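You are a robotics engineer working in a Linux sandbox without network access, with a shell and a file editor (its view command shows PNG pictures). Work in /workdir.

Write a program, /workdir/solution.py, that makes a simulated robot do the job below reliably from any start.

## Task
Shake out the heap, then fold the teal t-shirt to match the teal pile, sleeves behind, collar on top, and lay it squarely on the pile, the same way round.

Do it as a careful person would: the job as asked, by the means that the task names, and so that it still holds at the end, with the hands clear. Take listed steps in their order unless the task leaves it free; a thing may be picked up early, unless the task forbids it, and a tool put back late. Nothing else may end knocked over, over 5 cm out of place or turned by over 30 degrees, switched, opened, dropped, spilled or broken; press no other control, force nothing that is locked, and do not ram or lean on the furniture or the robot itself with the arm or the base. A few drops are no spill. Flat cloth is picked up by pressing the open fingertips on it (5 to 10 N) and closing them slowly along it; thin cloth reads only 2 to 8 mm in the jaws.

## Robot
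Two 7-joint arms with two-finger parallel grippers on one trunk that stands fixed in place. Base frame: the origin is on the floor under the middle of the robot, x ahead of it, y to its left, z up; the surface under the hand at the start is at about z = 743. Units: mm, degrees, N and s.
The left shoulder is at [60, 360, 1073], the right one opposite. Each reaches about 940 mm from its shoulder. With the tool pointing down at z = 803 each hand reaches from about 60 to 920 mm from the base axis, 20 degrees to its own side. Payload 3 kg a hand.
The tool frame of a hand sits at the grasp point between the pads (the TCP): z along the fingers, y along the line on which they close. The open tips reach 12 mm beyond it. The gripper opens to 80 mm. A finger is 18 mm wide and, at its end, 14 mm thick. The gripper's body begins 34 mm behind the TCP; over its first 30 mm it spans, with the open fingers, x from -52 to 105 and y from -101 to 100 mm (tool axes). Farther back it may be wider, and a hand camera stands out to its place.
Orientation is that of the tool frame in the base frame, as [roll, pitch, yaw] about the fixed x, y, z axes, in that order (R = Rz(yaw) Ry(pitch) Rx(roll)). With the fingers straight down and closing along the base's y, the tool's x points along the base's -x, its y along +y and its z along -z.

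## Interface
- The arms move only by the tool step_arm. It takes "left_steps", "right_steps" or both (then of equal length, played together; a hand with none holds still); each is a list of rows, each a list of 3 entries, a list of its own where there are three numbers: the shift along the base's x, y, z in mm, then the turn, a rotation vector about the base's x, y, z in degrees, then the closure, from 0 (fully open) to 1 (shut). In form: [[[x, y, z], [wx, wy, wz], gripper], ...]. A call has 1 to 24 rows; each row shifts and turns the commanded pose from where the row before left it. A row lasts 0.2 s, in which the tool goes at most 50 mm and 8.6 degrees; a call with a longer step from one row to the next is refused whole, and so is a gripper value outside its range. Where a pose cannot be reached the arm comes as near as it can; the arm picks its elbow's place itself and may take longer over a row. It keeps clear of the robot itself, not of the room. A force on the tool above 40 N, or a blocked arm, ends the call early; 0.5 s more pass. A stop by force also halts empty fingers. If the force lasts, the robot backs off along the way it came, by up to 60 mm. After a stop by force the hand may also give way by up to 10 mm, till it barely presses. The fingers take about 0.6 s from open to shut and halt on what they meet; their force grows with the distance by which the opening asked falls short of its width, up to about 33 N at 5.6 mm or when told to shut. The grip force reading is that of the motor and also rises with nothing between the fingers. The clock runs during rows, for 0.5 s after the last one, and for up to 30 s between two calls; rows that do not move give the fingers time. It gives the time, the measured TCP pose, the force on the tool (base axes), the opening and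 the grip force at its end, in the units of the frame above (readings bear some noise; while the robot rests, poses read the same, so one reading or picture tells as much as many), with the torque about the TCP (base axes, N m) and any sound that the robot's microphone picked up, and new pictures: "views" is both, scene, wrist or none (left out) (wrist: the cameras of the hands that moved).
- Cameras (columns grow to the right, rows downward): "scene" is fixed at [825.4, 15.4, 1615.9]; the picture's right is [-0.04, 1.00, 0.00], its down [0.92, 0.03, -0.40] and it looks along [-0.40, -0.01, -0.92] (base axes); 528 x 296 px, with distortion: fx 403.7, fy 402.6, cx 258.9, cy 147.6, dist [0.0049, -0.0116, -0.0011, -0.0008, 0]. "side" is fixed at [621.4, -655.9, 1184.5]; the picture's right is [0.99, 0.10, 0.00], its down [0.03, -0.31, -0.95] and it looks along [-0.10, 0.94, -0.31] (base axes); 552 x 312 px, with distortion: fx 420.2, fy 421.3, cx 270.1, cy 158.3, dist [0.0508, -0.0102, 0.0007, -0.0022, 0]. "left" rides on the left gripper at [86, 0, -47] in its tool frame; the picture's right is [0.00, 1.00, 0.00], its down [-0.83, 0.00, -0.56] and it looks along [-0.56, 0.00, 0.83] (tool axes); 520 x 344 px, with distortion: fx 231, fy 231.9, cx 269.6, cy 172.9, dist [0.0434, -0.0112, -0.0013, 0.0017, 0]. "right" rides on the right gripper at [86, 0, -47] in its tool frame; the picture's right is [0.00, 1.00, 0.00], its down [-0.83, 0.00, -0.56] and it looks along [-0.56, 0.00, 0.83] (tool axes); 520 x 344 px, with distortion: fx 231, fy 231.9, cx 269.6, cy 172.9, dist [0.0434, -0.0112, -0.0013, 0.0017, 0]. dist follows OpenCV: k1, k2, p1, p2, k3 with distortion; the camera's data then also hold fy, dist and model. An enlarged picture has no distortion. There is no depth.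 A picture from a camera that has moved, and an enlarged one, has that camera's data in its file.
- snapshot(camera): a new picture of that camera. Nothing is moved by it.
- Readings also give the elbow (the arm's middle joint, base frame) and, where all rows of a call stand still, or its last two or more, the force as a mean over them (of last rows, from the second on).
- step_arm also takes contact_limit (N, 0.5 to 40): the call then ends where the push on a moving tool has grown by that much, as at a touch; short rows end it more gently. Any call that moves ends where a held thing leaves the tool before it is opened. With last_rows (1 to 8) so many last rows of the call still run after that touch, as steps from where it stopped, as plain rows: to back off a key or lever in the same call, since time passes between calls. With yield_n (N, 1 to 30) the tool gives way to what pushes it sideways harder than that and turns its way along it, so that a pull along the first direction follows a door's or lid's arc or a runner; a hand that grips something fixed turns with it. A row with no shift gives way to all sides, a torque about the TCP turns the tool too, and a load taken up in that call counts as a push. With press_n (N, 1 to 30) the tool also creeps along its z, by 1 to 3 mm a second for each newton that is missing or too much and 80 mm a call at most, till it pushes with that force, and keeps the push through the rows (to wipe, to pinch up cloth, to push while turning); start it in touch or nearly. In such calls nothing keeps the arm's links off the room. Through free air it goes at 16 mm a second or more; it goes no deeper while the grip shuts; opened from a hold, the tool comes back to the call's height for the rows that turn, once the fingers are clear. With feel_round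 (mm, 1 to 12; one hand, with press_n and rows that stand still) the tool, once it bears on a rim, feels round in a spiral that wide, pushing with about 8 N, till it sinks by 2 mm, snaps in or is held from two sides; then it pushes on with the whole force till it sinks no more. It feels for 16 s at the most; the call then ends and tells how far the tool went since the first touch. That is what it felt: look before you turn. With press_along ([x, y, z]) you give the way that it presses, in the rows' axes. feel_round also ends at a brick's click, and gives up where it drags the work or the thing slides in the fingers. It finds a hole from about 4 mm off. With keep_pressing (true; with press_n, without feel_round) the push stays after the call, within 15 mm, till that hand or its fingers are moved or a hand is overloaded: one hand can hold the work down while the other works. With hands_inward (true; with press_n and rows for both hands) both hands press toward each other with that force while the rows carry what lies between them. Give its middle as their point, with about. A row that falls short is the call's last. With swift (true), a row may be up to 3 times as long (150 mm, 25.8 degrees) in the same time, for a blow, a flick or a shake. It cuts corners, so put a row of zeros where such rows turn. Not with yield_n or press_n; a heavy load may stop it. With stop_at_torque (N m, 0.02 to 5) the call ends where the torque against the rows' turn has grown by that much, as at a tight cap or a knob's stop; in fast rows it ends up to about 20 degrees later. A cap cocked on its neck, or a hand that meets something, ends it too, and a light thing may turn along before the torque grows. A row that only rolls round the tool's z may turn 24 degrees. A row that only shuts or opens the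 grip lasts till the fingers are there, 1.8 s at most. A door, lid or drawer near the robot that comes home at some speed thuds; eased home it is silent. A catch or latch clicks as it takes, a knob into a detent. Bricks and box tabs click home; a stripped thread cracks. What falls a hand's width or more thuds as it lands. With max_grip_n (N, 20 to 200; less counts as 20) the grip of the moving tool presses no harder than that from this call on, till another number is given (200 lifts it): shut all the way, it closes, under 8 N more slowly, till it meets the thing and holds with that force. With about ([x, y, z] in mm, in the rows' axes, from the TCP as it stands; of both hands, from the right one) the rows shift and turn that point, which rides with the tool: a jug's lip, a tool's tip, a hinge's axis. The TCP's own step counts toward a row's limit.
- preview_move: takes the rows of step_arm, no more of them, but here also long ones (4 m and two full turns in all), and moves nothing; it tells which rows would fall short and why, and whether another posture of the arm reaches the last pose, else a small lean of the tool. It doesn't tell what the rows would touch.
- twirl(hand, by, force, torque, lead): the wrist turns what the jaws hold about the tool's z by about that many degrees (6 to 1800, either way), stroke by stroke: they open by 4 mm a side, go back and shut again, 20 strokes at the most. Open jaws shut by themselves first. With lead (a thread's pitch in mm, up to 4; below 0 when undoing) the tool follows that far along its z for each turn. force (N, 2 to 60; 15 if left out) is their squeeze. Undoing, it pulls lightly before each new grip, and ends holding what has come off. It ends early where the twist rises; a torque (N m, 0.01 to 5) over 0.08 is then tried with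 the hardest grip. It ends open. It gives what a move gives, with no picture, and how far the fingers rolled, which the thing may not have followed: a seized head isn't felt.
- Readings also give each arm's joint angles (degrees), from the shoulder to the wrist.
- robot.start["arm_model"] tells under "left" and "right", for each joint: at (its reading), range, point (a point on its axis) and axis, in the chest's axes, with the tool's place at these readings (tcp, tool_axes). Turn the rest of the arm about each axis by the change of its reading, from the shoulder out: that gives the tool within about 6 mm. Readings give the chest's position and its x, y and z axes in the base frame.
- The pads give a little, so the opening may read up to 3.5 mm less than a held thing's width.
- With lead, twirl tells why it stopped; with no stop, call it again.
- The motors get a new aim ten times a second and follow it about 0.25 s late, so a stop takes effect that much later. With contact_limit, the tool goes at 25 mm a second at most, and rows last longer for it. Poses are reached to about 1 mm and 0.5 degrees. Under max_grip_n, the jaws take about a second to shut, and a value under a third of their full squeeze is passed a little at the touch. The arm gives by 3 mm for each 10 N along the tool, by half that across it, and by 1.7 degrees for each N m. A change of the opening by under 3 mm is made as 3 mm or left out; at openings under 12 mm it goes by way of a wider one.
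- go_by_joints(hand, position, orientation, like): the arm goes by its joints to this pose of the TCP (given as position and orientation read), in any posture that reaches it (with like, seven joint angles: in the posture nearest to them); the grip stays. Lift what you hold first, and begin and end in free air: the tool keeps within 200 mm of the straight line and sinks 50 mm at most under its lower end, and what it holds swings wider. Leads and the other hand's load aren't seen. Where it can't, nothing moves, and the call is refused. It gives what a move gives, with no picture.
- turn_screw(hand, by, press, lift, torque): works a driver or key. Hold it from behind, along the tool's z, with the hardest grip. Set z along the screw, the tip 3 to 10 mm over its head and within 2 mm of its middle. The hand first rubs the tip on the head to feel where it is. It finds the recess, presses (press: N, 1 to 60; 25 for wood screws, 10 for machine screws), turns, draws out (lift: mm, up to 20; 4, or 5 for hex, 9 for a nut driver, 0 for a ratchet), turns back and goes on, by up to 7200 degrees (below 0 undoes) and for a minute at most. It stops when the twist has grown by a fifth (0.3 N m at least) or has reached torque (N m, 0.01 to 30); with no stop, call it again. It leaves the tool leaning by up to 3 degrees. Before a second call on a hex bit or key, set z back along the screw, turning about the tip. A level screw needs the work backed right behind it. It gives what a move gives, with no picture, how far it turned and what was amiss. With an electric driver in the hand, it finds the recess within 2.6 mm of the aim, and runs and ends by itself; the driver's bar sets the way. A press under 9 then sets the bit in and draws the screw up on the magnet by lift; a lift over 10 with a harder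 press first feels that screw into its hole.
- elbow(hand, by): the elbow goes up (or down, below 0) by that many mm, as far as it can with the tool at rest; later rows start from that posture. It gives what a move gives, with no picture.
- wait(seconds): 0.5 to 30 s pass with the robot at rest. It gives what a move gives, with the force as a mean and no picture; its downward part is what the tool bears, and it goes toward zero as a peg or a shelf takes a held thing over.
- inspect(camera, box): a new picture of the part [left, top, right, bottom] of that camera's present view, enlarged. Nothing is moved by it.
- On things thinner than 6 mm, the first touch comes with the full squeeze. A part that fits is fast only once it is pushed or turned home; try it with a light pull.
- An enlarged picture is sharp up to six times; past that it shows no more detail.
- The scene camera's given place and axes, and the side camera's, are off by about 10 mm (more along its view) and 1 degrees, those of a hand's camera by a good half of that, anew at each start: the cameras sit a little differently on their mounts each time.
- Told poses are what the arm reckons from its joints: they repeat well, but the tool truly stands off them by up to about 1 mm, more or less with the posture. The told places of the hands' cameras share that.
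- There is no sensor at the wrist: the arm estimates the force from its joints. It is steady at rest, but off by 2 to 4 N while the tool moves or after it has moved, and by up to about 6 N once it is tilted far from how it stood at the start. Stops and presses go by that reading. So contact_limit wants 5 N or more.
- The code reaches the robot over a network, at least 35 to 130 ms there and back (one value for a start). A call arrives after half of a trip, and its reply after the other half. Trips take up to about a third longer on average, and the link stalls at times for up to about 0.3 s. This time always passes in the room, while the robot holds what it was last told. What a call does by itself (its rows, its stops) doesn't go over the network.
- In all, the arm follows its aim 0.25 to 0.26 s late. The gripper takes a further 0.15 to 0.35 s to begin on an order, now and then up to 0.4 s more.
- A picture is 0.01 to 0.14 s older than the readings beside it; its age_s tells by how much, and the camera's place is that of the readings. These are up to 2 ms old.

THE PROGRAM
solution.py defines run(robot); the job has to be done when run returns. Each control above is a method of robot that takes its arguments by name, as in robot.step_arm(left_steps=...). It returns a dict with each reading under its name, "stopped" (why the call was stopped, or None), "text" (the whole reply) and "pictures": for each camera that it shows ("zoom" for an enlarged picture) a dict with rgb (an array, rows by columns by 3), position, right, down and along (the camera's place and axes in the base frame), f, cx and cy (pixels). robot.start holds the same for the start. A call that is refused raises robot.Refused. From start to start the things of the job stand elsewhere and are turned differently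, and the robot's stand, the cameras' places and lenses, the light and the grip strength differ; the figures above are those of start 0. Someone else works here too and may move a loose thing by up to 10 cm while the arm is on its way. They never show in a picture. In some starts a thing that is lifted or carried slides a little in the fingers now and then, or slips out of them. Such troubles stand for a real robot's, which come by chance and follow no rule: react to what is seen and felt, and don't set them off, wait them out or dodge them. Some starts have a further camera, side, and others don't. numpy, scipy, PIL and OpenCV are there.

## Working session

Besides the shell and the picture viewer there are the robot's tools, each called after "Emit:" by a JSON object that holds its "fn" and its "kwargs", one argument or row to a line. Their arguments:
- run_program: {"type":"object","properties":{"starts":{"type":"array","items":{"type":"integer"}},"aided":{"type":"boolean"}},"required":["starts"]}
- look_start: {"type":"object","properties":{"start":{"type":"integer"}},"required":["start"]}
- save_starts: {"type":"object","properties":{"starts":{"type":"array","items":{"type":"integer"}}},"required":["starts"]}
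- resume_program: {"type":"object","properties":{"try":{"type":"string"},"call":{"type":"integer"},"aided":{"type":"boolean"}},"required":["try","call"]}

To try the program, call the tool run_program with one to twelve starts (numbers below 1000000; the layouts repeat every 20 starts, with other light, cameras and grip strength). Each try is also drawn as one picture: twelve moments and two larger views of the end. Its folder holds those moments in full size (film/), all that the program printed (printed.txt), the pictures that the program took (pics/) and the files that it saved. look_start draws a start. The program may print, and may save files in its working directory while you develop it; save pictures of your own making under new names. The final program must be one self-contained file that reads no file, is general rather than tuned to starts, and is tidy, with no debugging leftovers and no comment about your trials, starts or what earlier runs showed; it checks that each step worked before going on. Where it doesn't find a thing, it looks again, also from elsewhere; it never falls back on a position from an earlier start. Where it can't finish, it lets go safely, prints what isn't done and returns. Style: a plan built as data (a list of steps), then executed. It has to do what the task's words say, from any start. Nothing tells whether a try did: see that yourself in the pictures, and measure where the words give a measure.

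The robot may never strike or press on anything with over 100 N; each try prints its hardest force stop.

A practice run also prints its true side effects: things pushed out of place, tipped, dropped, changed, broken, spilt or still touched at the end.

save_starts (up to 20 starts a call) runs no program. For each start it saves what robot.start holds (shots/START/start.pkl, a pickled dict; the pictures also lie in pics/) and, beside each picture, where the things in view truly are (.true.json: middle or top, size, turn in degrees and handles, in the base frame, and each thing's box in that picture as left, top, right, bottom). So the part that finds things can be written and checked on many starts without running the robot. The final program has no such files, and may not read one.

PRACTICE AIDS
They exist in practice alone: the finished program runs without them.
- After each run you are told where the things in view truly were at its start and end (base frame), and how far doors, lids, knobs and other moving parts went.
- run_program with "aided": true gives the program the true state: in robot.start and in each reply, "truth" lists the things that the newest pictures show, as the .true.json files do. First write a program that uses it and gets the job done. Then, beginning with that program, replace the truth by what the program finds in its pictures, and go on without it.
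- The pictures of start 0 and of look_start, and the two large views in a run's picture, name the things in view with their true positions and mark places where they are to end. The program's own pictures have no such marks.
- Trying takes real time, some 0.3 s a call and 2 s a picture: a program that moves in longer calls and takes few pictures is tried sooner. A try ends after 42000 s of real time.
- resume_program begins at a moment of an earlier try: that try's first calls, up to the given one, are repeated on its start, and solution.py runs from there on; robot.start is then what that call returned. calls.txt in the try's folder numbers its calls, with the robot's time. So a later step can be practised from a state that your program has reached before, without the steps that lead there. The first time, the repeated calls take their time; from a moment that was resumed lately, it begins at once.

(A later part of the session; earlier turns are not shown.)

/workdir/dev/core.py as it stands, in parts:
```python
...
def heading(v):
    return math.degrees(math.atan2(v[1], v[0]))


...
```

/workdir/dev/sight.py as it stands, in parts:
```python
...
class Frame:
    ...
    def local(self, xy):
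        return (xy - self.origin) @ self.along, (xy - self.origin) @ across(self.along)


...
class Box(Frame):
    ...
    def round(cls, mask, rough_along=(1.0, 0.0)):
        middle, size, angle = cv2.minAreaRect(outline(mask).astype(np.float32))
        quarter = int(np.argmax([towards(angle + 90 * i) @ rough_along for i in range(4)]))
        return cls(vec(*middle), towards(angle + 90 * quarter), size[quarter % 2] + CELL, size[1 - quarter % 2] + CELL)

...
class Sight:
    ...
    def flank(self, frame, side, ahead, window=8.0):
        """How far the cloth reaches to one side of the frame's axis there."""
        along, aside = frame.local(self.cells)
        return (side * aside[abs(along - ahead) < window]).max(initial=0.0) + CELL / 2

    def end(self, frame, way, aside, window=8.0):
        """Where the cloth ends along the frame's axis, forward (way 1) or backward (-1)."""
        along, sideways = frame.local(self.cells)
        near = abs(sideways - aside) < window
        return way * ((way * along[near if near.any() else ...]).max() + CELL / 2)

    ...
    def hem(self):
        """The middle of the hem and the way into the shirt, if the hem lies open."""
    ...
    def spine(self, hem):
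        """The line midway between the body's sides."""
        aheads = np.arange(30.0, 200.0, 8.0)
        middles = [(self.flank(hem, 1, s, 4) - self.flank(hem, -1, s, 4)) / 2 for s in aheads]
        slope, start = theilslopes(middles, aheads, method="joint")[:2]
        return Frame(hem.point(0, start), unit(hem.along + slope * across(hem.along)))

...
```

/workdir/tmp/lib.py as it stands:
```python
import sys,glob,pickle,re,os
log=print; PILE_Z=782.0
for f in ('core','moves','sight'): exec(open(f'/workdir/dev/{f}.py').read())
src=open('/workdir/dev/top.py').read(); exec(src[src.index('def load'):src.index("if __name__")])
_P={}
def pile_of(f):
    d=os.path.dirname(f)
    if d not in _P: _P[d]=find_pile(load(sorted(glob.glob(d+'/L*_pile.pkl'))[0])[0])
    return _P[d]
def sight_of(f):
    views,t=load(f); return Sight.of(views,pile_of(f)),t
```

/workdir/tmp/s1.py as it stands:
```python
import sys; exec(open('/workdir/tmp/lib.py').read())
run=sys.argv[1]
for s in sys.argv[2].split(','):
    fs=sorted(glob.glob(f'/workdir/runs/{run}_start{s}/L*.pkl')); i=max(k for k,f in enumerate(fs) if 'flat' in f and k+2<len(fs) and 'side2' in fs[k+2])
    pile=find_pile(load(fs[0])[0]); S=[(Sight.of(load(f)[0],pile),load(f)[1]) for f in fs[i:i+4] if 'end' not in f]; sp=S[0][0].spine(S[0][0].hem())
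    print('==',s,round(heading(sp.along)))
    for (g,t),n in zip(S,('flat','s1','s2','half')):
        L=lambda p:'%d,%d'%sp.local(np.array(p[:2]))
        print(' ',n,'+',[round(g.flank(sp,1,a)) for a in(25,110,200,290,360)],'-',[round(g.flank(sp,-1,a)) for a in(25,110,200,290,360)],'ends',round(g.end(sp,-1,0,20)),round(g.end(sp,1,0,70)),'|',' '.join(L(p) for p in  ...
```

View /workdir/v/t.png

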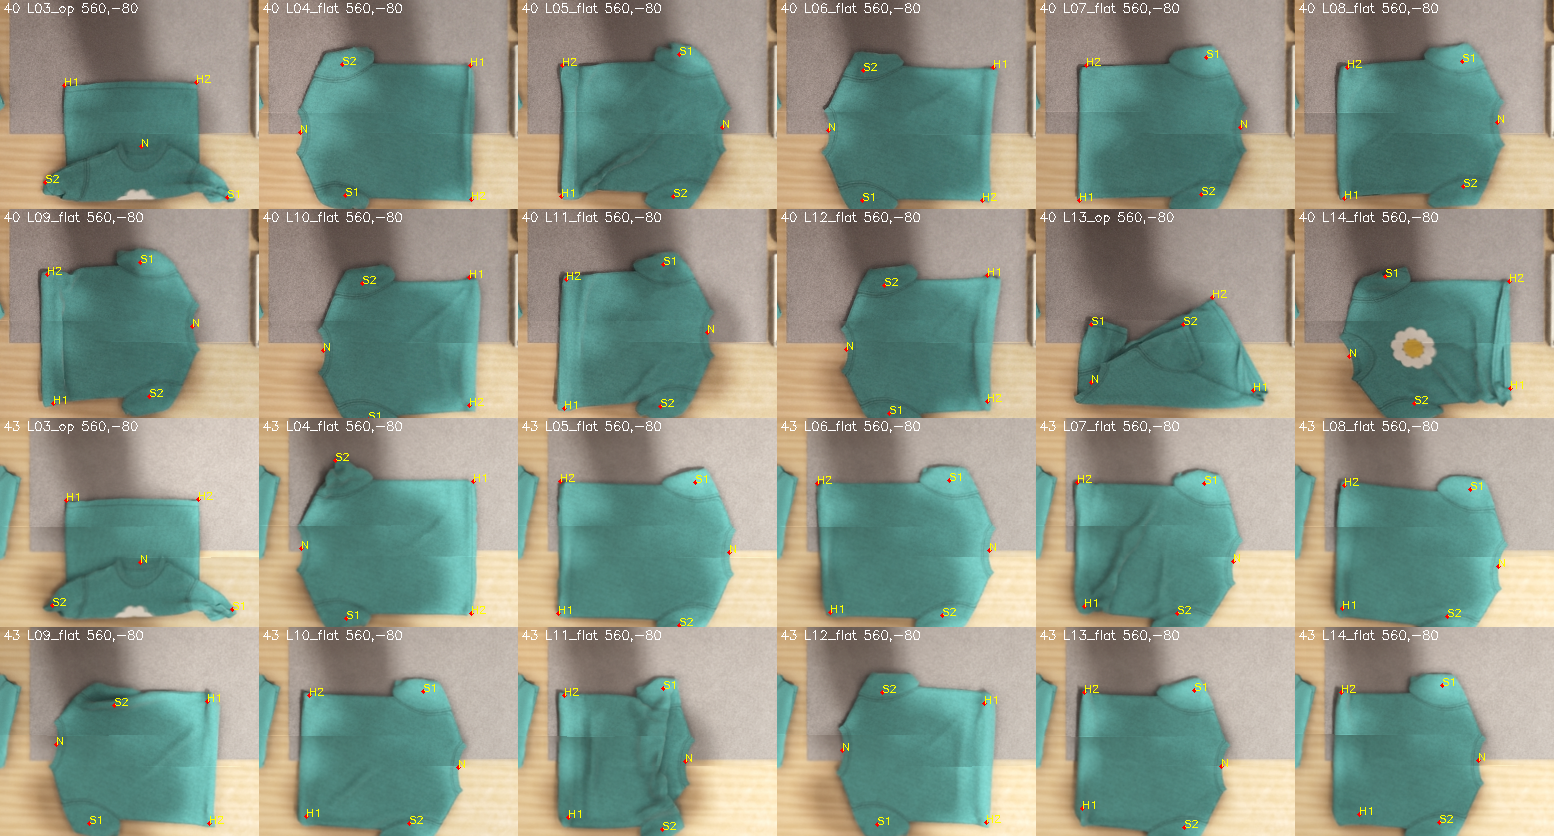

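```bash
cd /workdir; cat > tmp/fl.py <<'E'
import sys; exec(open('/workdir/tmp/lib.py').read())
run=sys.argv[1]; N=int(sys.argv[3]) if len(sys.argv)>3 else 3
for s in sys.argv[2].split(','):
    fs=sorted(glob.glob(f'/workdir/runs/{run}_start{s}/L*_flat.pkl'))
    vs=[l.split()[1:] for l in open(f'/workdir/runs/{run}_start{s}/log.txt') if l.startswith('FLAT')]
    for k,f in enumerate(fs[:N]):
        g,t=sight_of(f); h=g.hem()
        if not h: print(s,k,'no hem'); continue
        sp=g.spine(h); L=lambda p:'%d,%d'%sp.local(np.array(p[:2]))
        print(s,k,vs[k] if k<len(vs) else '','h%d'%heading(sp.along),'fl',len(g.flower),'end',[round(g.end(sp,1,a,w)) for a,w in((97,8),(50,16),(-50,16),(-97,8))],'hem',[round(g.end(sp,-1,a)) for a in(130,0,-130)],'side',[round(min(g.flank(sp,d,a) for a in(60,130,200))) for d in(1,-1)],'sl',[round(g.flank(sp,d,310,80)) for d in(1,-1)],'|',' '.join(L(p)+'^%d'%(p[2]-743) for p in t['own_corners'][:2]+[t['neck']]))
E
python3 tmp/fl.py 024 40,41,43,46,54,56,44,48,49,59,55,58 4
```

```text
40 0 ['1.6', '6', '1'] h88 fl 0 end [402, 417, 417, 400] hem [-2, -2, -2] side [161, 161] sl [192, 200] | 5,-159^2 -2,161^1 410,7^2
40 1 ['2.0', '9', '1'] h-87 fl 0 end [384, 408, 388, 367] hem [1, 4, -7] side [151, 152] sl [199, 211] | -5,-160^2 9,154^2 386,-12^3
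40 2 ['1.3', '6', '0'] h89 fl 0 end [386, 411, 406, 383] hem [3, 3, -7] side [158, 158] sl [203, 193] | 0,-161^2 23,159^1 395,-2^2
40 3 ['1.0', '6', '1'] h-88 fl 0 end [382, 403, 398, 377] hem [2, -3, -9] side [159, 159] sl [202, 202] | -3,-163^0 21,159^11 386,1^2
41 0 ['1.6', '6', '1'] h89 fl 0 end [408, 422, 424, 404] hem [2, -4, -4] side [160, 160] sl [192, 208] | -1,-159^5 4,153^-1 417,5^3
41 1 ['2.0', '9', '1'] h-84 fl 0 end [380, 403, 390, 369] hem [5, -11, -20] side [155, 155] sl [194, 219] | -25,-157^0 19,156^1 385,-10^2
41 2 ['1.3', '6', '0'] h-87 fl 0 end [387, 405, 400, 378] hem [-12, -14, -4] side [156, 155] sl [193, 204] | 0,-155^-2 5,161^2 390,4^3
41 3 ['1.0', '6', '1'] h89 fl 0 end [383, 400, 398, 381] hem [-7, -6, -7] side [160, 161] sl [201, 204] | 10,-149^1 12,164^1 393,-4^2
43 0 ['1.3', '6', '0'] h89 fl 0 end [407, 425, 425, 403] hem [-1, -5, -5] side [160, 160] sl [198, 216] | 2,-156^2 6,160^-1 415,4^3
43 1 ['1.0', '6', '1'] h-91 fl 0 end [398, 415, 413, 392] hem [-11, -10, -7] side [162, 160] sl [202, 204] | -5,-154^-1 -5,163^2 403,1^1
43 2 ['1.6', '5', '0'] h-89 fl 0 end [393, 411, 407, 385] hem [-17, -11, -1] side [160, 160] sl [204, 202] | 16,-148^-1 -16,161^2 396,0^2
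43 3 ['2.0', '7', '0'] h-97 fl 0 end [366, 384, 377, 352] hem [-31, -17, 1] side [157, 153] sl [215, 188] | 28,-146^-2 -25,147^1 368,5^-1
46 0 ['1.6', '6', '1'] h88 fl 0 end [395, 409, 413, 392] hem [-2, -8, -11] side [159, 158] sl [197, 198] | -11,-157^6 14,157^-1 406,6^3
46 1 ['2.0', '9', '1'] h-82 fl 0 end [357, 378, 362, 343] hem [4, -12, -30] side [154, 154] sl [185, 221] | -31,-153^-1 34,153^1 359,-17^2
46 2 ['1.3', '6', '0'] h90 fl 0 end [375, 393, 394, 369] hem [-5, -8, -7] side [157, 157] sl [209, 200] | 10,-163^2 19,153^-1 383,3^2
46 3 ['1.0', '6', '1'] h-89 fl 0 end [375, 397, 393, 371] hem [-1, -1, -3] side [158, 158] sl [212, 198] | 7,-162^-1 24,151^2 380,0^3
54 0 ['1.6', '6', '1'] h87 fl 0 end [396, 411, 415, 394] hem [-6, -7, 3] side [160, 160] sl [189, 200] | 2,-162^9 -6,149^6 405,10^3
54 1 no hem
54 2 ['1.3', '6', '0'] h91 fl 0 end [386, 409, 401, 368] hem [-2, -10, -12] side [153, 153] sl [187, 231] | -5,-162^2 4,155^0 399,-6^2
54 3 ['1.0', '6', '1'] h-90 fl 0 end [394, 414, 398, 360] hem [-2, -2, -10] side [157, 153] sl [195, 225] | -9,-154^-1 3,164^3 398,-1^1
56 0 ['1.3', '6', '0'] h87 fl 0 end [398, 418, 417, 393] hem [-4, -2, -3] side [160, 159] sl [193, 185] | -1,-159^3 -5,162^2 406,8^2
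56 1 ['1.0', '6', '1'] h-90 fl 0 end [402, 423, 420, 396] hem [-4, 1, 0] side [158, 158] sl [202, 208] | -2,-161^1 -6,157^2 407,1^3
56 2 ['1.6', '5', '0'] h-92 fl 0 end [393, 412, 409, 386] hem [-12, -2, 3] side [158, 158] sl [211, 197] | 5,-158^-1 -6,156^2 397,2^1
56 3 ['2.0', '7', '0'] h-93 fl 0 end [380, 397, 387, 365] hem [-17, -10, -1] side [156, 155] sl [207, 202] | 27,-155^-1 -1,153^2 382,-4^0
44 0 ['1.6', '8', '0'] h-87 fl 0 end [393, 419, 412, 382] hem [2, -8, -16] side [153, 155] sl [185, 222] | -13,-156^14 18,154^18 408,-9^2
44 1 ['1.6', '6', '1'] h90 fl 0 end [404, 420, 424, 400] hem [-4, 4, 2] side [163, 163] sl [197, 201] | 8,-154^2 -4,149^9 414,8^2
44 2 ['2.0', '9', '1'] h-92 fl 0 end [374, 392, 381, 359] hem [-20, -14, -4] side [152, 152] sl [204, 201] | -7,-165^10 -18,125^10 374,-7^1
44 3 ['1.3', '6', '0'] h-91 fl 0 end [383, 402, 398, 379] hem [-12, -15, -6] side [158, 160] sl [204, 198] | 15,-157^-1 -12,148^2 388,-2^1
48 0 ['1.6', '8', '0'] h-92 fl 0 end [409, 427, 424, 404] hem [-5, -7, 3] side [157, 157] sl [201, 198] | 7,-144^23 4,152^17 420,3^1
48 1 ['1.6', '6', '1'] h86 fl 0 end [393, 407, 415, 394] hem [-8, -4, -2] side [160, 159] sl [206, 195] | 9,-148^2 -11,149^6 409,8^3
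48 2 ['2.0', '9', '1'] h-84 fl 0 end [356, 373, 362, 346] hem [5, -12, -24] side [159, 157] sl [192, 208] | -19,-144^-1 19,153^11 363,-17^4
48 3 ['1.3', '6', '0'] h88 fl 0 end [361, 378, 382, 361] hem [0, -7, -12] side [160, 160] sl [207, 202] | 9,-141^15 8,153^3 376,0^2
49 0 ['1.6', '6', '1'] h-91 fl 0 end [408, 429, 423, 402] hem [-17, -16, -11] side [158, 159] sl [241, 186] | 13,-155^19 0,153^15 417,3^3
49 1 ['2.0', '9', '1'] h-92 fl 0 end [414, 433, 427, 405] hem [2, 3, -4] side [160, 160] sl [202, 186] | -4,-154^10 2,155^4 420,2^2
49 2 ['1.3', '6', '0'] h89 fl 0 end [402, 418, 420, 400] hem [-6, 0, -3] side [158, 160] sl [203, 175] | 1,-161^5 -5,158^1 408,-6^2
49 3 ['1.0', '6', '1'] h-92 fl 0 end [400, 422, 419, 399] hem [-5, 4, 0] side [160, 159] sl [200, 200] | 7,-159^-1 -6,155^2 406,-2^0
59 0 ['2.0', '9', '1'] h-89 fl 0 end [379, 405, 395, 367] hem [-11, -13, -14] side [156, 156] sl [214, 188] | -2,-164^9 19,140^21 391,0^2
59 1 ['1.3', '6', '0'] h-88 fl 0 end [404, 419, 420, 396] hem [1, -1, -9] side [160, 160] sl [207, 201] | -2,-153^14 1,142^15 410,3^3
59 2 ['1.0', '6', '1'] h-88 fl 0 end [386, 405, 400, 376] hem [-1, -15, -14] side [161, 161] sl [191, 196] | -13,-157^14 6,135^10 392,-1^3
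59 3 ['1.6', '5', '0'] h-85 fl 0 end [381, 394, 394, 373] hem [-8, -10, -12] side [161, 161] sl [191, 195] | -8,-162^-1 10,132^2 386,1^2
55 0 ['1.3', '6', '0'] h83 fl 0 end [358, 380, 364, 355] hem [-28, -16, 6] side [150, 147] sl [206, 146] | 38,-140^5 -18,151^-1 365,-21^2
55 1 ['1.0', '6', '1'] h-98 fl 0 end [353, 374, 359, 347] hem [-24, -12, 6] side [155, 155] sl [209, 152] | 28,-141^0 -8,158^2 355,-18^-1
55 2 ['1.6', '5', '0'] h-97 fl 0 end [350, 371, 359, 342] hem [-23, -18, -3] side [156, 156] sl [207, 149] | 40,-136^9 0,163^2 353,-13^-1
55 3 no hem
58 0 ['1.6', '6', '1'] h87 fl 431 end [399, 425, 432, 411] hem [-4, 0, 1] side [159, 160] sl [199, 193] | -2,152^-1 5,-149^11 420,-3^2
58 1 ['2.0', '9', '1'] h85 fl 0 end [408, 424, 428, 408] hem [-4, 1, 4] side [157, 157] sl [178, 212] | 13,-143^20 2,133^13 422,18^1
58 2 ['1.3', '6', '0'] h-86 fl 0 end [400, 402, 396, 384] hem [-7, -5, -11] side [161, 160] sl [210, 242] | -14,-155^15 6,135^10 397,13^3
58 3 ['1.0', '6', '1'] h89 fl 0 end [378, 396, 402, 384] hem [-12, -6, -14] side [163, 161] sl [203, 245] | -2,-159^1 3,133^2 393,8^0
```

```bash
cd /workdir; python3 dev/top.py 024 40,41,43,46,54,56,44,48,49,59 'L04_flat|L05_flat' 1.9 '(250,300)'
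```

```text
(no output)
```

View /workdir/v/t.png

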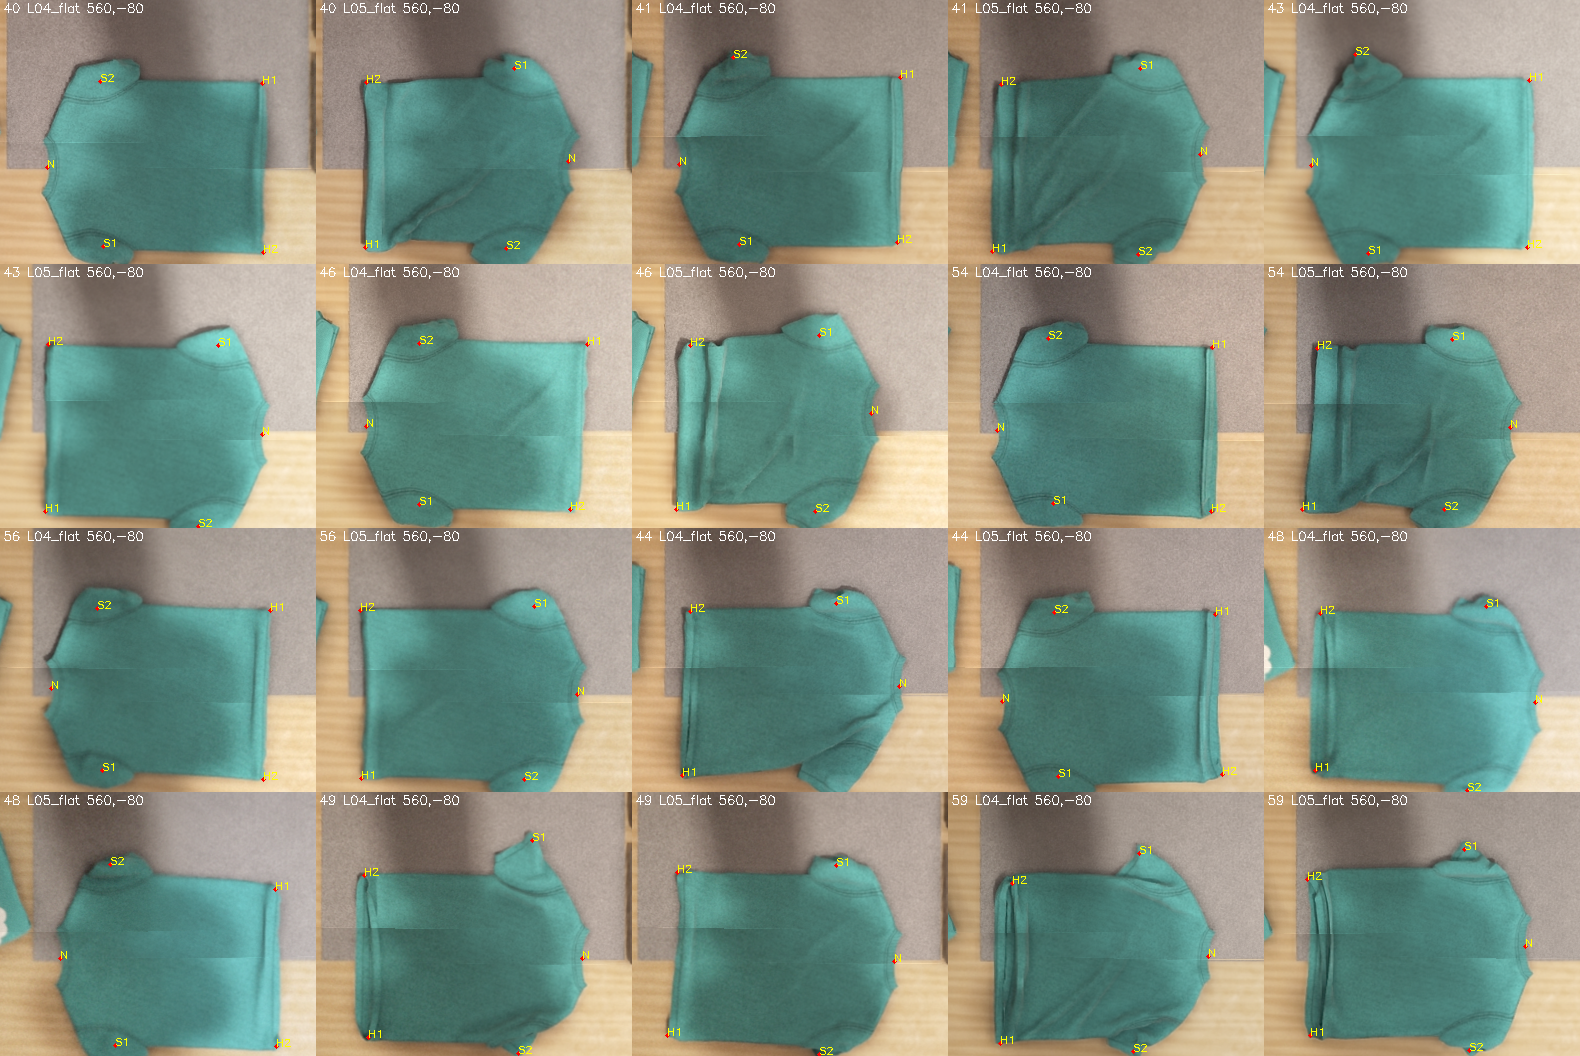

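```bash
cd /workdir; cat tmp/en.py; python3 tmp/en.py 024 41,44,49 0 0.7; python3 tmp/s1.py 024 41,44,49,58; python3 tmp/tr2.py 024 41,44,49,58
```

```text
"""usage: en.py run starts [index] -> v/t.png : end state in the pile's frame"""
import sys; sys.argv_=sys.argv; exec(open('/workdir/dev/top.py').read().split("if __name__")[0])
ims=[]; idx=int(sys.argv[3]) if len(sys.argv)>3 else 0; res=float(sys.argv[4]) if len(sys.argv)>4 else 0.8
for s in sys.argv[2].split(','):
    fs=sorted(glob.glob(f'/workdir/runs/{sys.argv[1]}_start{s}/L*_end.pkl'))
    if not fs: continue
    f=fs[idx]; views,t=load(f); T=pickle.load(open(f,'rb'))[1]
    piles=[q for q in T if q['name'].startswith('folded teal')]
    if not piles: piles=[q for q in pickle.load(open(sorted(glob.glob(f'/workdir/runs/{sys.argv[1]}_start{s}/L*_pile.pkl'))[-1],'rb'))[1] if q['name'].startswith('folded teal')]
    p=max(piles,key=lambda q:q['centre'][2]); o=np.array(p['centre'][:2]); u=towards(p['yaw']+90); v=across(u)
    a=np.arange(150,-160,-res); b=np.arange(135,-135,-res); XY=o+a[:,None,None]*u+b[None,:,None]*v
    px=views[0].project(np.dstack([XY,np.full(XY.shape[:2],793.)])).astype(np.float32)
    im=cv2.remap(views[0].rgb,px[...,0],px[...,1],cv2.INTER_CUBIC); im=(255*(im/255)**0.8).astype(np.uint8)
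    P=lambda A,B:(int((135-B)/res),int((150-A)/res))
    cv2.rectangle(im,P(114.5,94.5),P(-114.5,-94.5),(255,0,0),1)
    loc=[]
    for q,n in zip(t['own_corners']+[t['neck']],['H1','H2','S1','S2','N']):
        A,B=(np.array(q[:2])-o)@u,(np.array(q[:2])-o)@v; cv2.circle(im,P(A,B),2,(255,0,0),-1); cv2.putText(im,n,P(A,B),0,0.35,(255,255,0),1); loc.append((n,round(A),round(B),round(q[2])))
    print(s,loc,{k:t[k] for k in t if k not in('own_corners','neck','name','box')} if len(sys.argv)>5 else t['top_z'])
    cv2.putText(im,'%s %s'%(s,f.split('/')[-1][:-4]),(3,12),0,0.42,(255,255,255),1); ims.append(im)
cv2.imwrite('/workdir/v/t.png',sheet(ims,min(len(ims),1400//ims[0].shape[1]))[...,::-1])
41 [('H1', 60, 100, 790), ('H2', 73, -59, 793), ('S1', 18, -25, 806), ('S2', -3, 32, 793), ('N', 85, 9, 785)] 824.0
44 [('H1', 40, 101, 809), ('H2', 73, -37, 793), ('S1', 39, -47, 806), ('S2', -3, 87, 802), ('N', 85, -1, 783)] 824.0
49 [('H1', 51, 72, 788), ('H2', 57, -27, 790), ('S1', -28, -12, 807), ('S2', -40, 47, 801), ('N', 56, 15, 784)] 832.0
== 41 90
  flat + [163, 161, 160, 201, 161] - [161, 161, 162, 197, 153] ends -6 400 | 10,-149 12,164 311,165 284,-161 393,-4
  s1 + [89, 91, 88, 89, 85] - [153, 155, 160, 195, 151] ends -12 398 | 6,-143 19,60 301,25 284,-161 390,0
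  s2 + [83, 85, 84, 83, 81] - [87, 83, 80, 79, 77] ends -12 400 | 6,-76 18,54 300,24 272,-17 390,-5
  half + [1, 1, 90, 89, 89] - [1, 1, 78, 73, 71] ends 186 388 | 377,-70 375,48 289,30 262,-14 379,3
== 44 -91
  flat + [160, 159, 163, 203, 162] - [159, 159, 163, 189, 146] ends -15 402 | 15,-157 -12,148 300,163 285,-144 388,-2
  s1 + [92, 91, 89, 89, 89] - [151, 153, 159, 187, 134] ends -17 400 | 11,-147 -8,45 312,42 282,-144 385,2
  s2 + [82, 83, 81, 81, 82] - [85, 87, 87, 91, 80] ends -21 398 | 0,-78 -13,34 308,38 290,-74 383,-6
  half + [1, 1, 81, 81, 80] - [1, 1, 89, 87, 86] ends 181 388 | 382,-66 386,34 306,34 276,-75 369,-11
== 49 -93
  flat + [161, 159, 161, 194, 187] - [164, 159, 161, 195, 176] ends 3 422 | 7,-159 -6,155 301,175 295,-142 406,-2
  s1 + [87, 88, 86, 86, 88] - [156, 154, 159, 195, 176] ends -3 422 | 7,-152 -8,36 298,22 295,-142 404,3
  s2 + [77, 79, 78, 78, 78] - [80, 84, 83, 83, 79] ends -21 422 | 4,-41 -12,23 297,15 288,-39 404,-5
  half + [1, 1, 74, 76, 77] - [1, 1, 81, 87, 85] ends 203 416 | 398,-55 412,18 285,12 277,-40 392,-7
== 58 -88
  flat + [158, 160, 162, 191, 170] - [159, 160, 162, 250, 158] ends -6 405 | -1,-162 13,135 313,145 305,-242 392,2
  s1 + [87, 90, 92, 91, 88] - [149, 152, 156, 246, 148] ends -13 403 | -4,-153 7,47 314,60 302,-239 390,9
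  s2 + [82, 86, 87, 85, 80] - [98, 94, 90, 88, 87] ends -15 401 | -13,-58 4,40 312,62 291,31 388,2
  half + [1, 1, 84, 83, 80] - [1, 1, 100, 98, 94] ends 176 393 | 371,-43 374,48 302,59 280,30 379,0
== 41
VAR 68 72 196 92 32
trouble 0.0 [ [(-180, [16.0, -0.0]), (0, [-15.0, 0.0])]
182 n_pile -29,-328,973 ln-84 sp134 6.8/17 6.5/20 H1(-4,82,-194) H2(-13,-67,-191) N(11,4,-208)  
183 n_pile 35,-373,1032 ln0 sp134 6.8/16 6.5/19 H1(-9,94,-193) H2(-13,-61,-196) N(11,8,-212)  
185 n_pile 80,2,1032 ln0 sp136 6.8/16 6.5/19 H1(-8,94,-193) H2(-1,-59,-191) N(28,4,-209)  
187 n_pile -84,0,814 ln0 sp135 6.8/16 6.5/19 H1(141,100,-23) H2(157,-57,-17) N(168,10,-26)  
189 let_go -95,0,848 ln0 sp135 23.8/0 24.5/0 H1(155,99,-58) H2(170,-58,-55) N(181,9,-63)  
190 let_go -96,0,920 ln0 sp134 23.8/0 24.5/0 H1(157,99,-130) H2(171,-58,-127) N(182,9,-135)  
== 44
VAR 60 62 206 92 38
trouble 0.0 [ [(0, [-16.0, 0.0]), (180, [25.0, -0.0])]
179 n_pile -92,-409,995 ln-270 sp118 8.1/12 6.8/22 H1(1,71,-185) H2(-2,-48,-198) N(6,-3,-199)  
180 n_pile -37,-361,1041 ln0 sp120 7.8/10 6.5/22 H1(-16,94,-197) H2(-9,-69,-197) N(9,-7,-202)  
182 n_pile 79,1,1042 ln0 sp119 7.8/10 6.5/22 H1(-2,91,-197) H2(16,-39,-196) N(34,-1,-201)  
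184 n_pile -82,2,819 ln-1 sp118 7.8/11 6.2/22 H1(124,100,-10) H2(157,-38,-23) N(167,-2,-35)  
186 let_go -94,3,854 ln0 sp119 23.8/0 24.3/0 H1(138,98,-45) H2(170,-39,-61) N(182,-4,-71)  
187 let_go -94,2,919 ln0 sp120 23.8/0 24.3/0 H1(138,98,-110) H2(170,-39,-126) N(182,-3,-136)  
== 49
VAR 68 72 196 92 32
trouble 14.3  [(-2, [-16.0, 0.0]), (178, [25.0, -1.0])]
178 n_pile -48,-523,994 ln95 sp131 7.7/17 7.0/24 H1(-8,48,-178) H2(-1,-48,-202) N(19,6,-190)  
179 n_pile 4,-467,1030 ln0 sp132 7.3/15 6.6/22 H1(-8,63,-188) H2(-12,-59,-205) N(9,3,-195)  
181 n_pile 38,3,1032 ln1 sp130 7.3/16 6.3/22 H1(2,61,-186) H2(4,-31,-198) N(33,5,-192)  
183 n_pile -95,-1,814 ln1 sp133 7.3/16 6.3/22 H1(147,66,-25) H2(151,-31,-19) N(150,8,-27)  
185 let_go -108,0,846 ln1 sp132 24.5/0 24.1/0 H1(161,66,-58) H2(164,-32,-56) N(165,9,-62)  
186 let_go -108,0,919 ln1 sp132 24.5/0 24.1/0 H1(161,66,-131) H2(165,-32,-129) N(165,9,-135)  
== 58
VAR 60 62 196 84 26
trouble 20.7  [(3, [-16.0, -1.0]), (183, [25.0, 1.0])]
224 n_pile -44,-477,995 ln-271 sp95 6.7/17 5.5/30 H1(-4,51,-188) H2(-17,-64,-181) N(13,0,-213)  
225 n_pile -13,-428,1030 ln-1 sp95 6.3/16 5.2/30 H1(6,116,-177) H2(-43,-74,-177) N(18,7,-217)  
227 n_pile 71,0,1031 ln-2 sp95 6.3/16 5.2/30 H1(-10,144,-163) H2(-17,-40,-181) N(48,29,-206)  
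229 n_pile -38,-8,851 ln0 sp95 6.3/16 5.2/30 H1(66,131,-108) H2(101,-58,-68) N(160,9,-88)  stopped in row 10 (left hand): the arm was blocked (forearm
230 let_go -36,-8,886 ln0 sp97 32.6/0 32.2/0 H1(65,132,-144) H2(99,-57,-103) N(159,10,-123)  
231 let_go -36,-8,920 ln0 sp97 32.6/0 32.2/0 H1(65,132,-178) H2(99,-57,-137) N(159,10,-157)  
```

View /workdir/v/t.png

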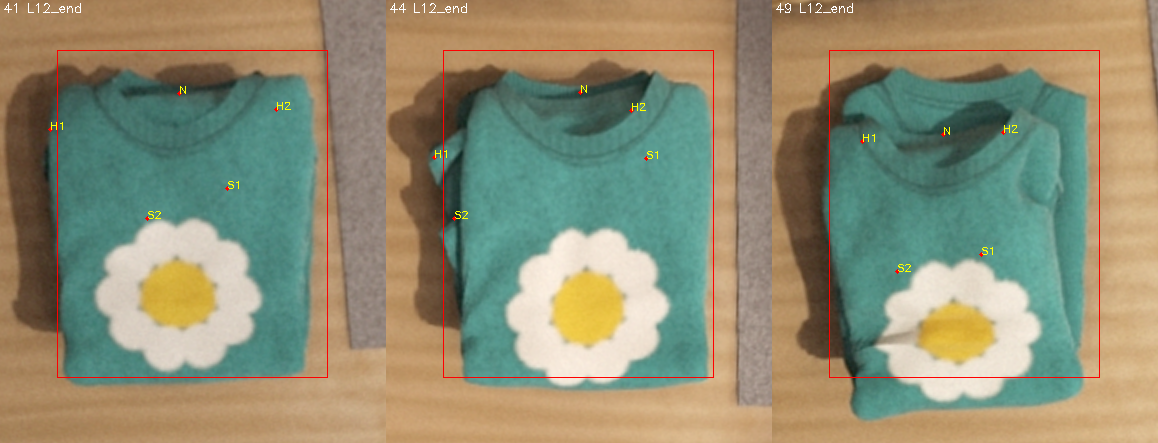

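```bash
cd /workdir; grep -h ROOM runs/024_start58/log.txt; grep -A3 '^\[22[0-9] ' runs/024_start58/log.txt | grep -v '^      T\|^--' | cut -c1-260; echo; grep -n 'force\|stopped\|blocked' runs/024_start55/log.txt runs/024_start58/log.txt | grep -v 'stretch' | cut -c1-330
```

```text
ROOM Room(pile=Box(origin=array([588.30456543, 363.26980591]), along=array([0.99668462, 0.08136201]), length=218.26022338867188, width=182.74571228027344), wall=522.0)
[220  5443s  356.2] pinch/nip n5 c0.0 press_n | l [460, -68, 762.0] F[-1.6, -0.5, 4.5] o45.9/0 E[206, 153, 1279] | r [557, -62, 765.4] F[-0.2, -1.7, 6.1] o46.2/1 E[302, -222, 1243] 
      J [[59, 36, -12, 123, -25, 12, 77], [30, 44, -3, 99, 14, 61, -164]]
[221  5489s  357.8] pinch/nip n5 c0.0 press_n | l [460, -68, 761.5] F[-1.1, 0.3, 6.4] o45.9/0 E[205, 152, 1278] | r [556, -62, 765.2] F[1.3, -1.4, 7.5] o46.2/1 E[301, -221, 1244] 
      J [[59, 37, -12, 122, -25, 12, 77], [31, 44, -3, 99, 14, 61, -164]]
[222  5550s  359.8] pinch/nip n2 c0.0 max_grip_n | l [461, -69, 762.4] F[2.0, -0.7, 7.4] o8.5/12 E[204, 151, 1278] | r [556, -62, 764.7] F[-1.0, -2.2, 6.1] o6.7/12 E[302, -222, 1243] 
      J [[60, 37, -13, 122, -25, 12, 78], [30, 44, -2, 99, 13, 61, -164]]
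[223  5585s  360.9] nip/wait n0 c0.0 seconds | l [461, -68, 762.5] F[1.4, -1.0, 7.9] o7.4/19 E[205, 151, 1279] | r [556, -62, 764.2] F[-1.0, -2.3, 6.9] o6.3/19 E[302, -222, 1243] 
      J [[59, 37, -12, 122, -25, 13, 78], [30, 44, -2, 99, 13, 61, -164]]
[224  5645s  363.2] attempt/lay_on_pile n7 c0.3 swift max_grip_n | l [535, -119, 995.5] F[-0.6, -0.9, 0.6] o6.7/17 E[124, 172, 1332] | r [630, -113, 996.2] F[-2.2, -0.3, 1.2] o5.5/30 E[271, -292, 1313] 
      J [[86, 25, -39, 111, -44, 36, 89], [19, 28, -2, 89, 22, 83, -174]]
[225  5689s  365.4] attempt/lay_on_pile n7 c0.0 swift max_grip_n | l [607, -17, 1030.5] F[-0.4, 0.1, -0.1] o6.3/16 E[210, 266, 1347] | r [613, -112, 1030.2] F[-2.0, -0.5, 0.7] o5.2/30 E[183, -308, 1371] 
      J [[32, 18, 1, 102, 11, 53, -60], [29, 10, -9, 115, 27, 52, -90]]
      POSE [(-86, [-1.0, 12.0], [-8.0, -382.0]), (94, [1.0, -20.0], [-8.0, -478.0])]
[227  5764s  368.9] attempt/lay_on_pile n8 c0.1 swift max_grip_n | l [658, 416, 1032.4] F[2.5, -1.5, -0.4] o6.3/16 E[197, 382, 1368] | r [662, 321, 1031.2] F[-0.3, 3.4, -0.9] o5.2/30 E[264, -125, 1172] 
      J [[-20, 11, 18, 112, -18, 58, -78], [50, 58, -2, 53, 30, 23, -67]]
      POSE [(-86, [-1.0, -12.0], [72.0, 46.0]), (94, [-23.0, -44.0], [71.0, -49.0])]
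[229  5839s  372.1] attempt/lay_on_pile n10 c0.4 swift max_grip_n | l [547, 399, 852.3] F[-0.4, -0.8, -0.7] o6.3/16 E[207, 413, 1360] | r [554, 304, 850.4] F[-2.4, 0.9, -1.7] o5.2/30 E[260, -120, 1168] stopped in row 10 (left hand): the arm was blocked (forear
      J [[-34, 15, 28, 140, -10, 27, -84], [50, 58, 3, 67, 30, 35, -64]]
TROUBLE stopped in row 10 (left hand): the arm was blocked (forearm on something outside); the commanded pose is now the measured one

runs/024_start55/log.txt:79:[36  1328s   60.6] pinch/nip n2 c0.0 max_grip_n | l [539, 42, 758.9] F[-1.5, -0.1, 1.5] o23.4/0 E[303, 275, 1274] | r [367, -295, 754.5] F[0.2, -0.7, -0.9] o22.3/0 E[173, -193, 1330] stopped in row 2 (right hand): the force on the tool passed its limit at 40 N (the readings are from after the stop); t
runs/024_start55/log.txt:133:[57  2062s   94.2] pinch/nip n2 c0.0 max_grip_n | l [544, 36, 760.1] F[-1.1, -0.8, 3.7] o5.4/9 E[281, 233, 1278] | r [349, -289, 754.9] F[-1.6, 1.1, 1.7] o5.0/9 E[222, -324, 1354] stopped in row 2 (right hand): the force on the tool passed its limit at 40 N (the readings are from after the stop); the
runs/024_start58/log.txt:85:[38  1552s   56.9] nip/wait n0 c0.0 seconds | l [356, 63, 754.7] F[1.4, 0.1, -0.5] o5.2/29 E[195, 208, 1328] | r [541, -237, 758.3] F[-1.4, -0.4, 2.1] o3.3/30 E[283, -321, 1308] stopped (left hand): the force on the tool passed its limit at 40 N (the readings are from after the stop); the commanded po
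runs/024_start58/log.txt:565:[229  5839s  372.1] attempt/lay_on_pile n10 c0.4 swift max_grip_n | l [547, 399, 852.3] F[-0.4, -0.8, -0.7] o6.3/16 E[207, 413, 1360] | r [554, 304, 850.4] F[-2.4, 0.9, -1.7] o5.2/30 E[260, -120, 1168] stopped in row 10 (left hand): the arm was blocked (forearm on something outside); the commanded po
runs/024_start58/log.txt:568:TROUBLE stopped in row 10 (left hand): the arm was blocked (forearm on something outside); the commanded pose is now the measured one
```

```bash
cd /workdir; python3 dev/top.py 024 55,58 'survey|op|L0[5-9]_flat' 2.3 '(280,310)'
```

```text
(no output)
```

View /workdir/v/t.png

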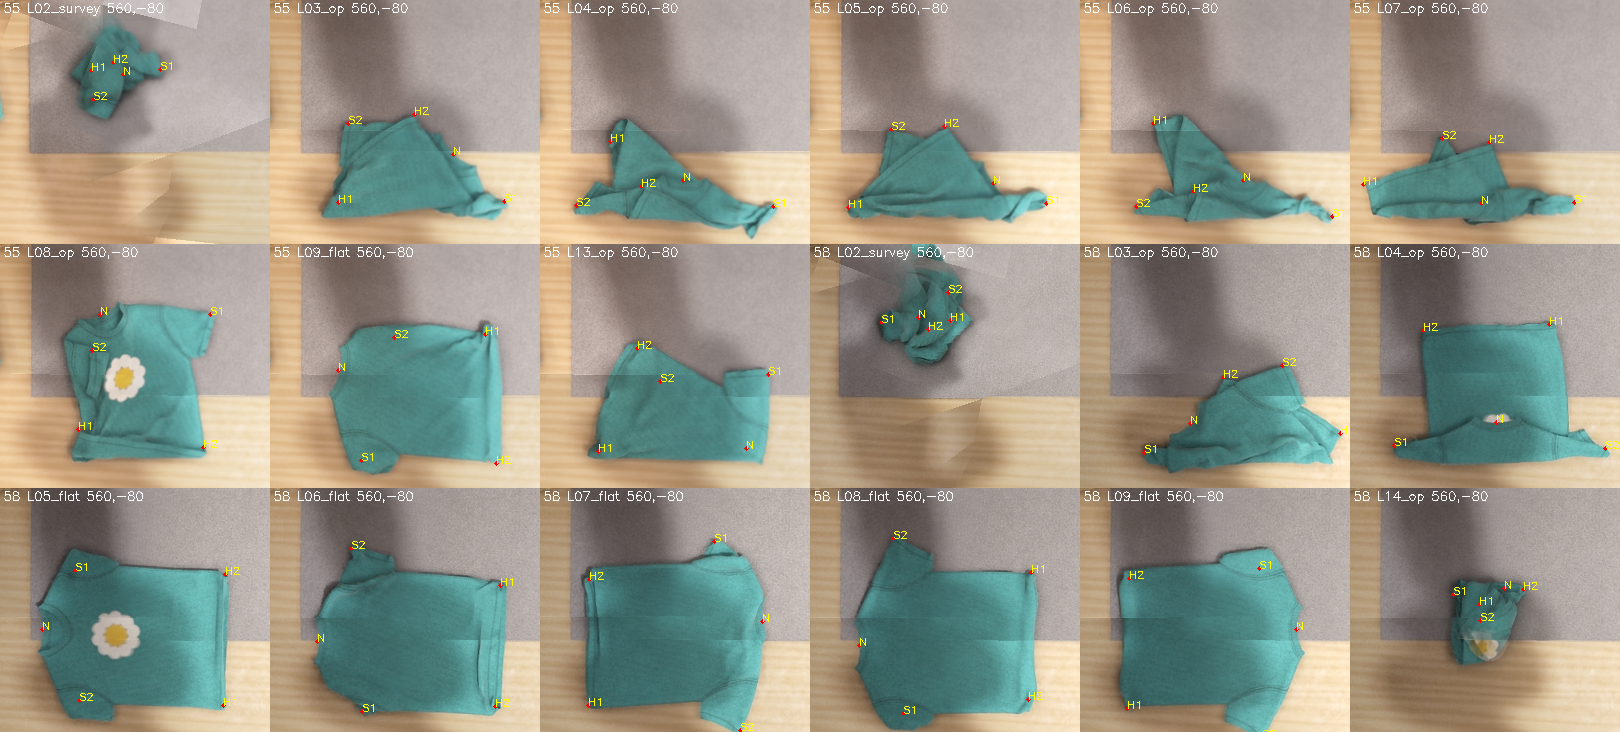

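```bash
cd /workdir; python3 tmp/en.py 024 41,44,49 0 0.7 1; cat tmp/tr2.py; for r in 019 020 021 022 023; do for d in runs/${r}_start*; do echo -n "${d#runs/}:$(grep -h '^STEP op' $d/log.txt 2>/dev/null | awk '{printf ($3=="True")?"+":"-"}') "; done; echo; done; grep -B6 -A1 '^\[36 \|^\[57 ' runs/024_start55/log.txt | grep -v '^      T' | cut -c1-200; grep '^trouble' runs/024_start55/log.txt | head -4
```

```text
41 [('H1', 60, 100, 790), ('H2', 73, -59, 793), ('S1', 18, -25, 806), ('S2', -3, 32, 793), ('N', 85, 9, 785)] {'centre': [597.0, 290.0, 798.0], 'corners': [[497.0, 216.0, 802.0], [697.0, 198.0, 802.0], [704.0, 367.0, 788.0], [506.0, 372.0, 810.0]], 'top_z': 824.0, 'lies_open': 0.26}
44 [('H1', 40, 101, 809), ('H2', 73, -37, 793), ('S1', 39, -47, 806), ('S2', -3, 87, 802), ('N', 85, -1, 783)] {'centre': [622.0, 290.0, 797.0], 'corners': [[534.0, 366.0, 800.0], [533.0, 205.0, 809.0], [735.0, 207.0, 792.0], [730.0, 357.0, 797.0]], 'top_z': 824.0, 'lies_open': 0.25}
49 [('H1', 51, 72, 788), ('H2', 57, -27, 790), ('S1', -28, -12, 807), ('S2', -40, 47, 801), ('N', 56, 15, 784)] {'centre': [615.0, 392.0, 799.0], 'corners': [[527.0, 461.0, 804.0], [528.0, 312.0, 806.0], [706.0, 306.0, 792.0], [723.0, 461.0, 796.0]], 'top_z': 832.0, 'lies_open': 0.22}
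"""transfer trace: hands, and the shirt's points in the frame of the two hands (ahead=chest side, aside=left, z below hands)"""
import sys; exec(open('/workdir/tmp/lib.py').read())
for s in sys.argv[2].split(','):
    L=open(f'/workdir/runs/{sys.argv[1]}_start{s}/log.txt').read().split('\n'); on=False
    pile=pile_of(f'/workdir/runs/{sys.argv[1]}_start{s}/x')
    print('==',s)
    for i,l in enumerate(L):
        if l.startswith('VAR'): on=True; print(l)
        if l.startswith('STEP'): on=False
        if not on: continue
        if l.startswith('trouble'): print(l[:7+6],l[l.index('] [')+2:])
        m=re.match(r'\[(\d+) .*?\] (\S+) n(\d+).*?\| l (\[.*?\]) F(\[.*?\]) o(\S+) .*?\| r (\[.*?\]) F(\[.*?\]) o(\S+) E\[.*?\](.*)',l)
        if not m or not re.search('lay_on_pile$|let_go',m[2]) and not (m[2].endswith('nip') and 'nip' not in ''.join(L[i+1:i+5])): continue
        a,b=np.array(eval(m[4])),np.array(eval(m[7])); mid=(a+b)/2; u=unit((a-b)[:2]); fr=Frame(mid[:2],-across(u))
        T=next((x for x in L[i+1:i+4] if x.strip().startswith('T ')),None)
        pts=eval(T.strip()[2:T.strip().index(' open')]) if T else []
        print(m[1],m[2][-6:],'%d,%d,%d'%(*pile.local(mid[:2]),mid[2]),'ln%d'%(heading(u)-90-heading(pile.along)),'sp%d'%norm(a-b),m[6],m[9],' '.join('%s(%d,%d,%d)'%(n,*fr.local(np.array(p[:2])),p[2]-mid[2]) for n,p in zip(['H1','H2','S1','S2','N'],pts) if n[0]!='S'),m[10][:60])
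019_start0: 019_start1: 019_start10: 019_start14: 019_start16: 019_start2: 019_start3: 019_start4: 019_start5: 019_start6: 019_start8: 019_start9: 
020_start0: 020_start1: 020_start12: 020_start15: 020_start16: 020_start2: 020_start3: 020_start4: 020_start5: 020_start6: 020_start7: 020_start9: 
021_start0: 021_start1: 021_start12: 021_start15: 021_start16: 021_start2: 021_start3: 021_start4: 021_start5: 021_start6: 021_start7: 021_start9: 
022_start0:+ 022_start1:+ 022_start10:--+ 022_start13:-+--++ 022_start14:+--------- 022_start16:+ 022_start2:-+ 022_start3:+ 022_start4:+ 022_start5:-+ 022_start6:+ 022_start8:+--+---+ 
023_start20:+ 023_start21:+-- 023_start23:+ 023_start24:+ 023_start26:+ 023_start28:+----+ 023_start29:+ 023_start34:+--+ 023_start35:+ 023_start36:+ 023_start38:-+--+ 023_start39:+ 
[34  1225s   57.8] pinch/nip n5 c0.0  | l [538, 43, 762.7] F[-1.3, -0.3, 0.8] o42.1/0 E[302, 277, 1276] | r [367, -293, 762.2] F[2.1, -0.5, 0.7] o42.1/0 E[163, -197, 1336] 
      J [[13, 37, 19, 119, -25, 27, -86], [-104, -25, 131, 166, -4, 4, 112]]
[35  1277s   59.4] pinch/nip n5 c0.0 press_n | l [538, 42, 758.0] F[-2.7, 1.8, 8.2] o42.1/0 E[304, 276, 1273] | r [366, -295, 754.4] F[-1.2, -0.2, 7.2] o41.8/0 E[172, -192, 1330] 
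      J [[13, 38, 18, 119, -25, 27, -86], [-107, -27, 134, 166, -4, 2, 112]]
[36  1328s   60.6] pinch/nip n2 c0.0 max_grip_n | l [539, 42, 758.9] F[-1.5, -0.1, 1.5] o23.4/0 E[303, 275, 1274] | r [367, -295, 754.5] F[0.2, -0.7, -0.9] o22.3/0 E[173, -193, 1330] stopped in row 2 
      J [[14, 38, 18, 119, -26, 27, -85], [-107, -26, 135, 165, -4, 2, 112]]
--
[55  1983s   90.6] pinch/nip n5 c0.0 press_n | l [543, 38, 759.1] F[-3.2, 0.8, 7.5] o41.8/0 E[280, 232, 1278] | r [350, -290, 755.0] F[-0.2, -0.4, 0.2] o42.5/0 E[222, -324, 1354] 
      J [[29, 37, 4, 118, -6, 25, -127], [13, 16, -2, 159, 63, 26, 11]]
[56  2014s   92.2] pinch/nip n5 c0.0 press_n | l [543, 38, 759.1] F[-2.7, 0.7, 6.9] o41.8/0 E[280, 232, 1278] | r [350, -290, 754.8] F[0.4, -2.8, 5.9] o42.1/0 E[222, -324, 1354] 
      J [[29, 37, 4, 118, -6, 25, -127], [13, 16, -1, 159, 63, 26, 11]]
[57  2062s   94.2] pinch/nip n2 c0.0 max_grip_n | l [544, 36, 760.1] F[-1.1, -0.8, 3.7] o5.4/9 E[281, 233, 1278] | r [349, -289, 754.9] F[-1.6, 1.1, 1.7] o5.0/9 E[222, -324, 1354] stopped in row 2 (ri
      J [[28, 37, 5, 118, -6, 25, -128], [13, 16, -1, 159, 63, 26, 11]]
trouble 0.0 [([673.0, 44.0], 182), ([684.0, -122.0], -33)] [(-88, [-0.0, 8.0]), (57, [-2.0, -3.0])]
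trouble 0.0 [([538.0, 43.0], 134), ([366.0, -292.0], 11)] [(-136, [0.0, 0.0]), (-79, [-4.0, 20.0])]
trouble 0.0 [([543.0, 38.0], 105), ([351.0, -293.0], 29)] [(-165, [0.0, 0.0]), (-61, [12.0, -21.0])]
trouble 0.0 [([521.0, 37.0], 121), ([379.0, -294.0], 24)] [(-149, [3.0, 2.0]), (-66, [10.0, -22.0])]
```

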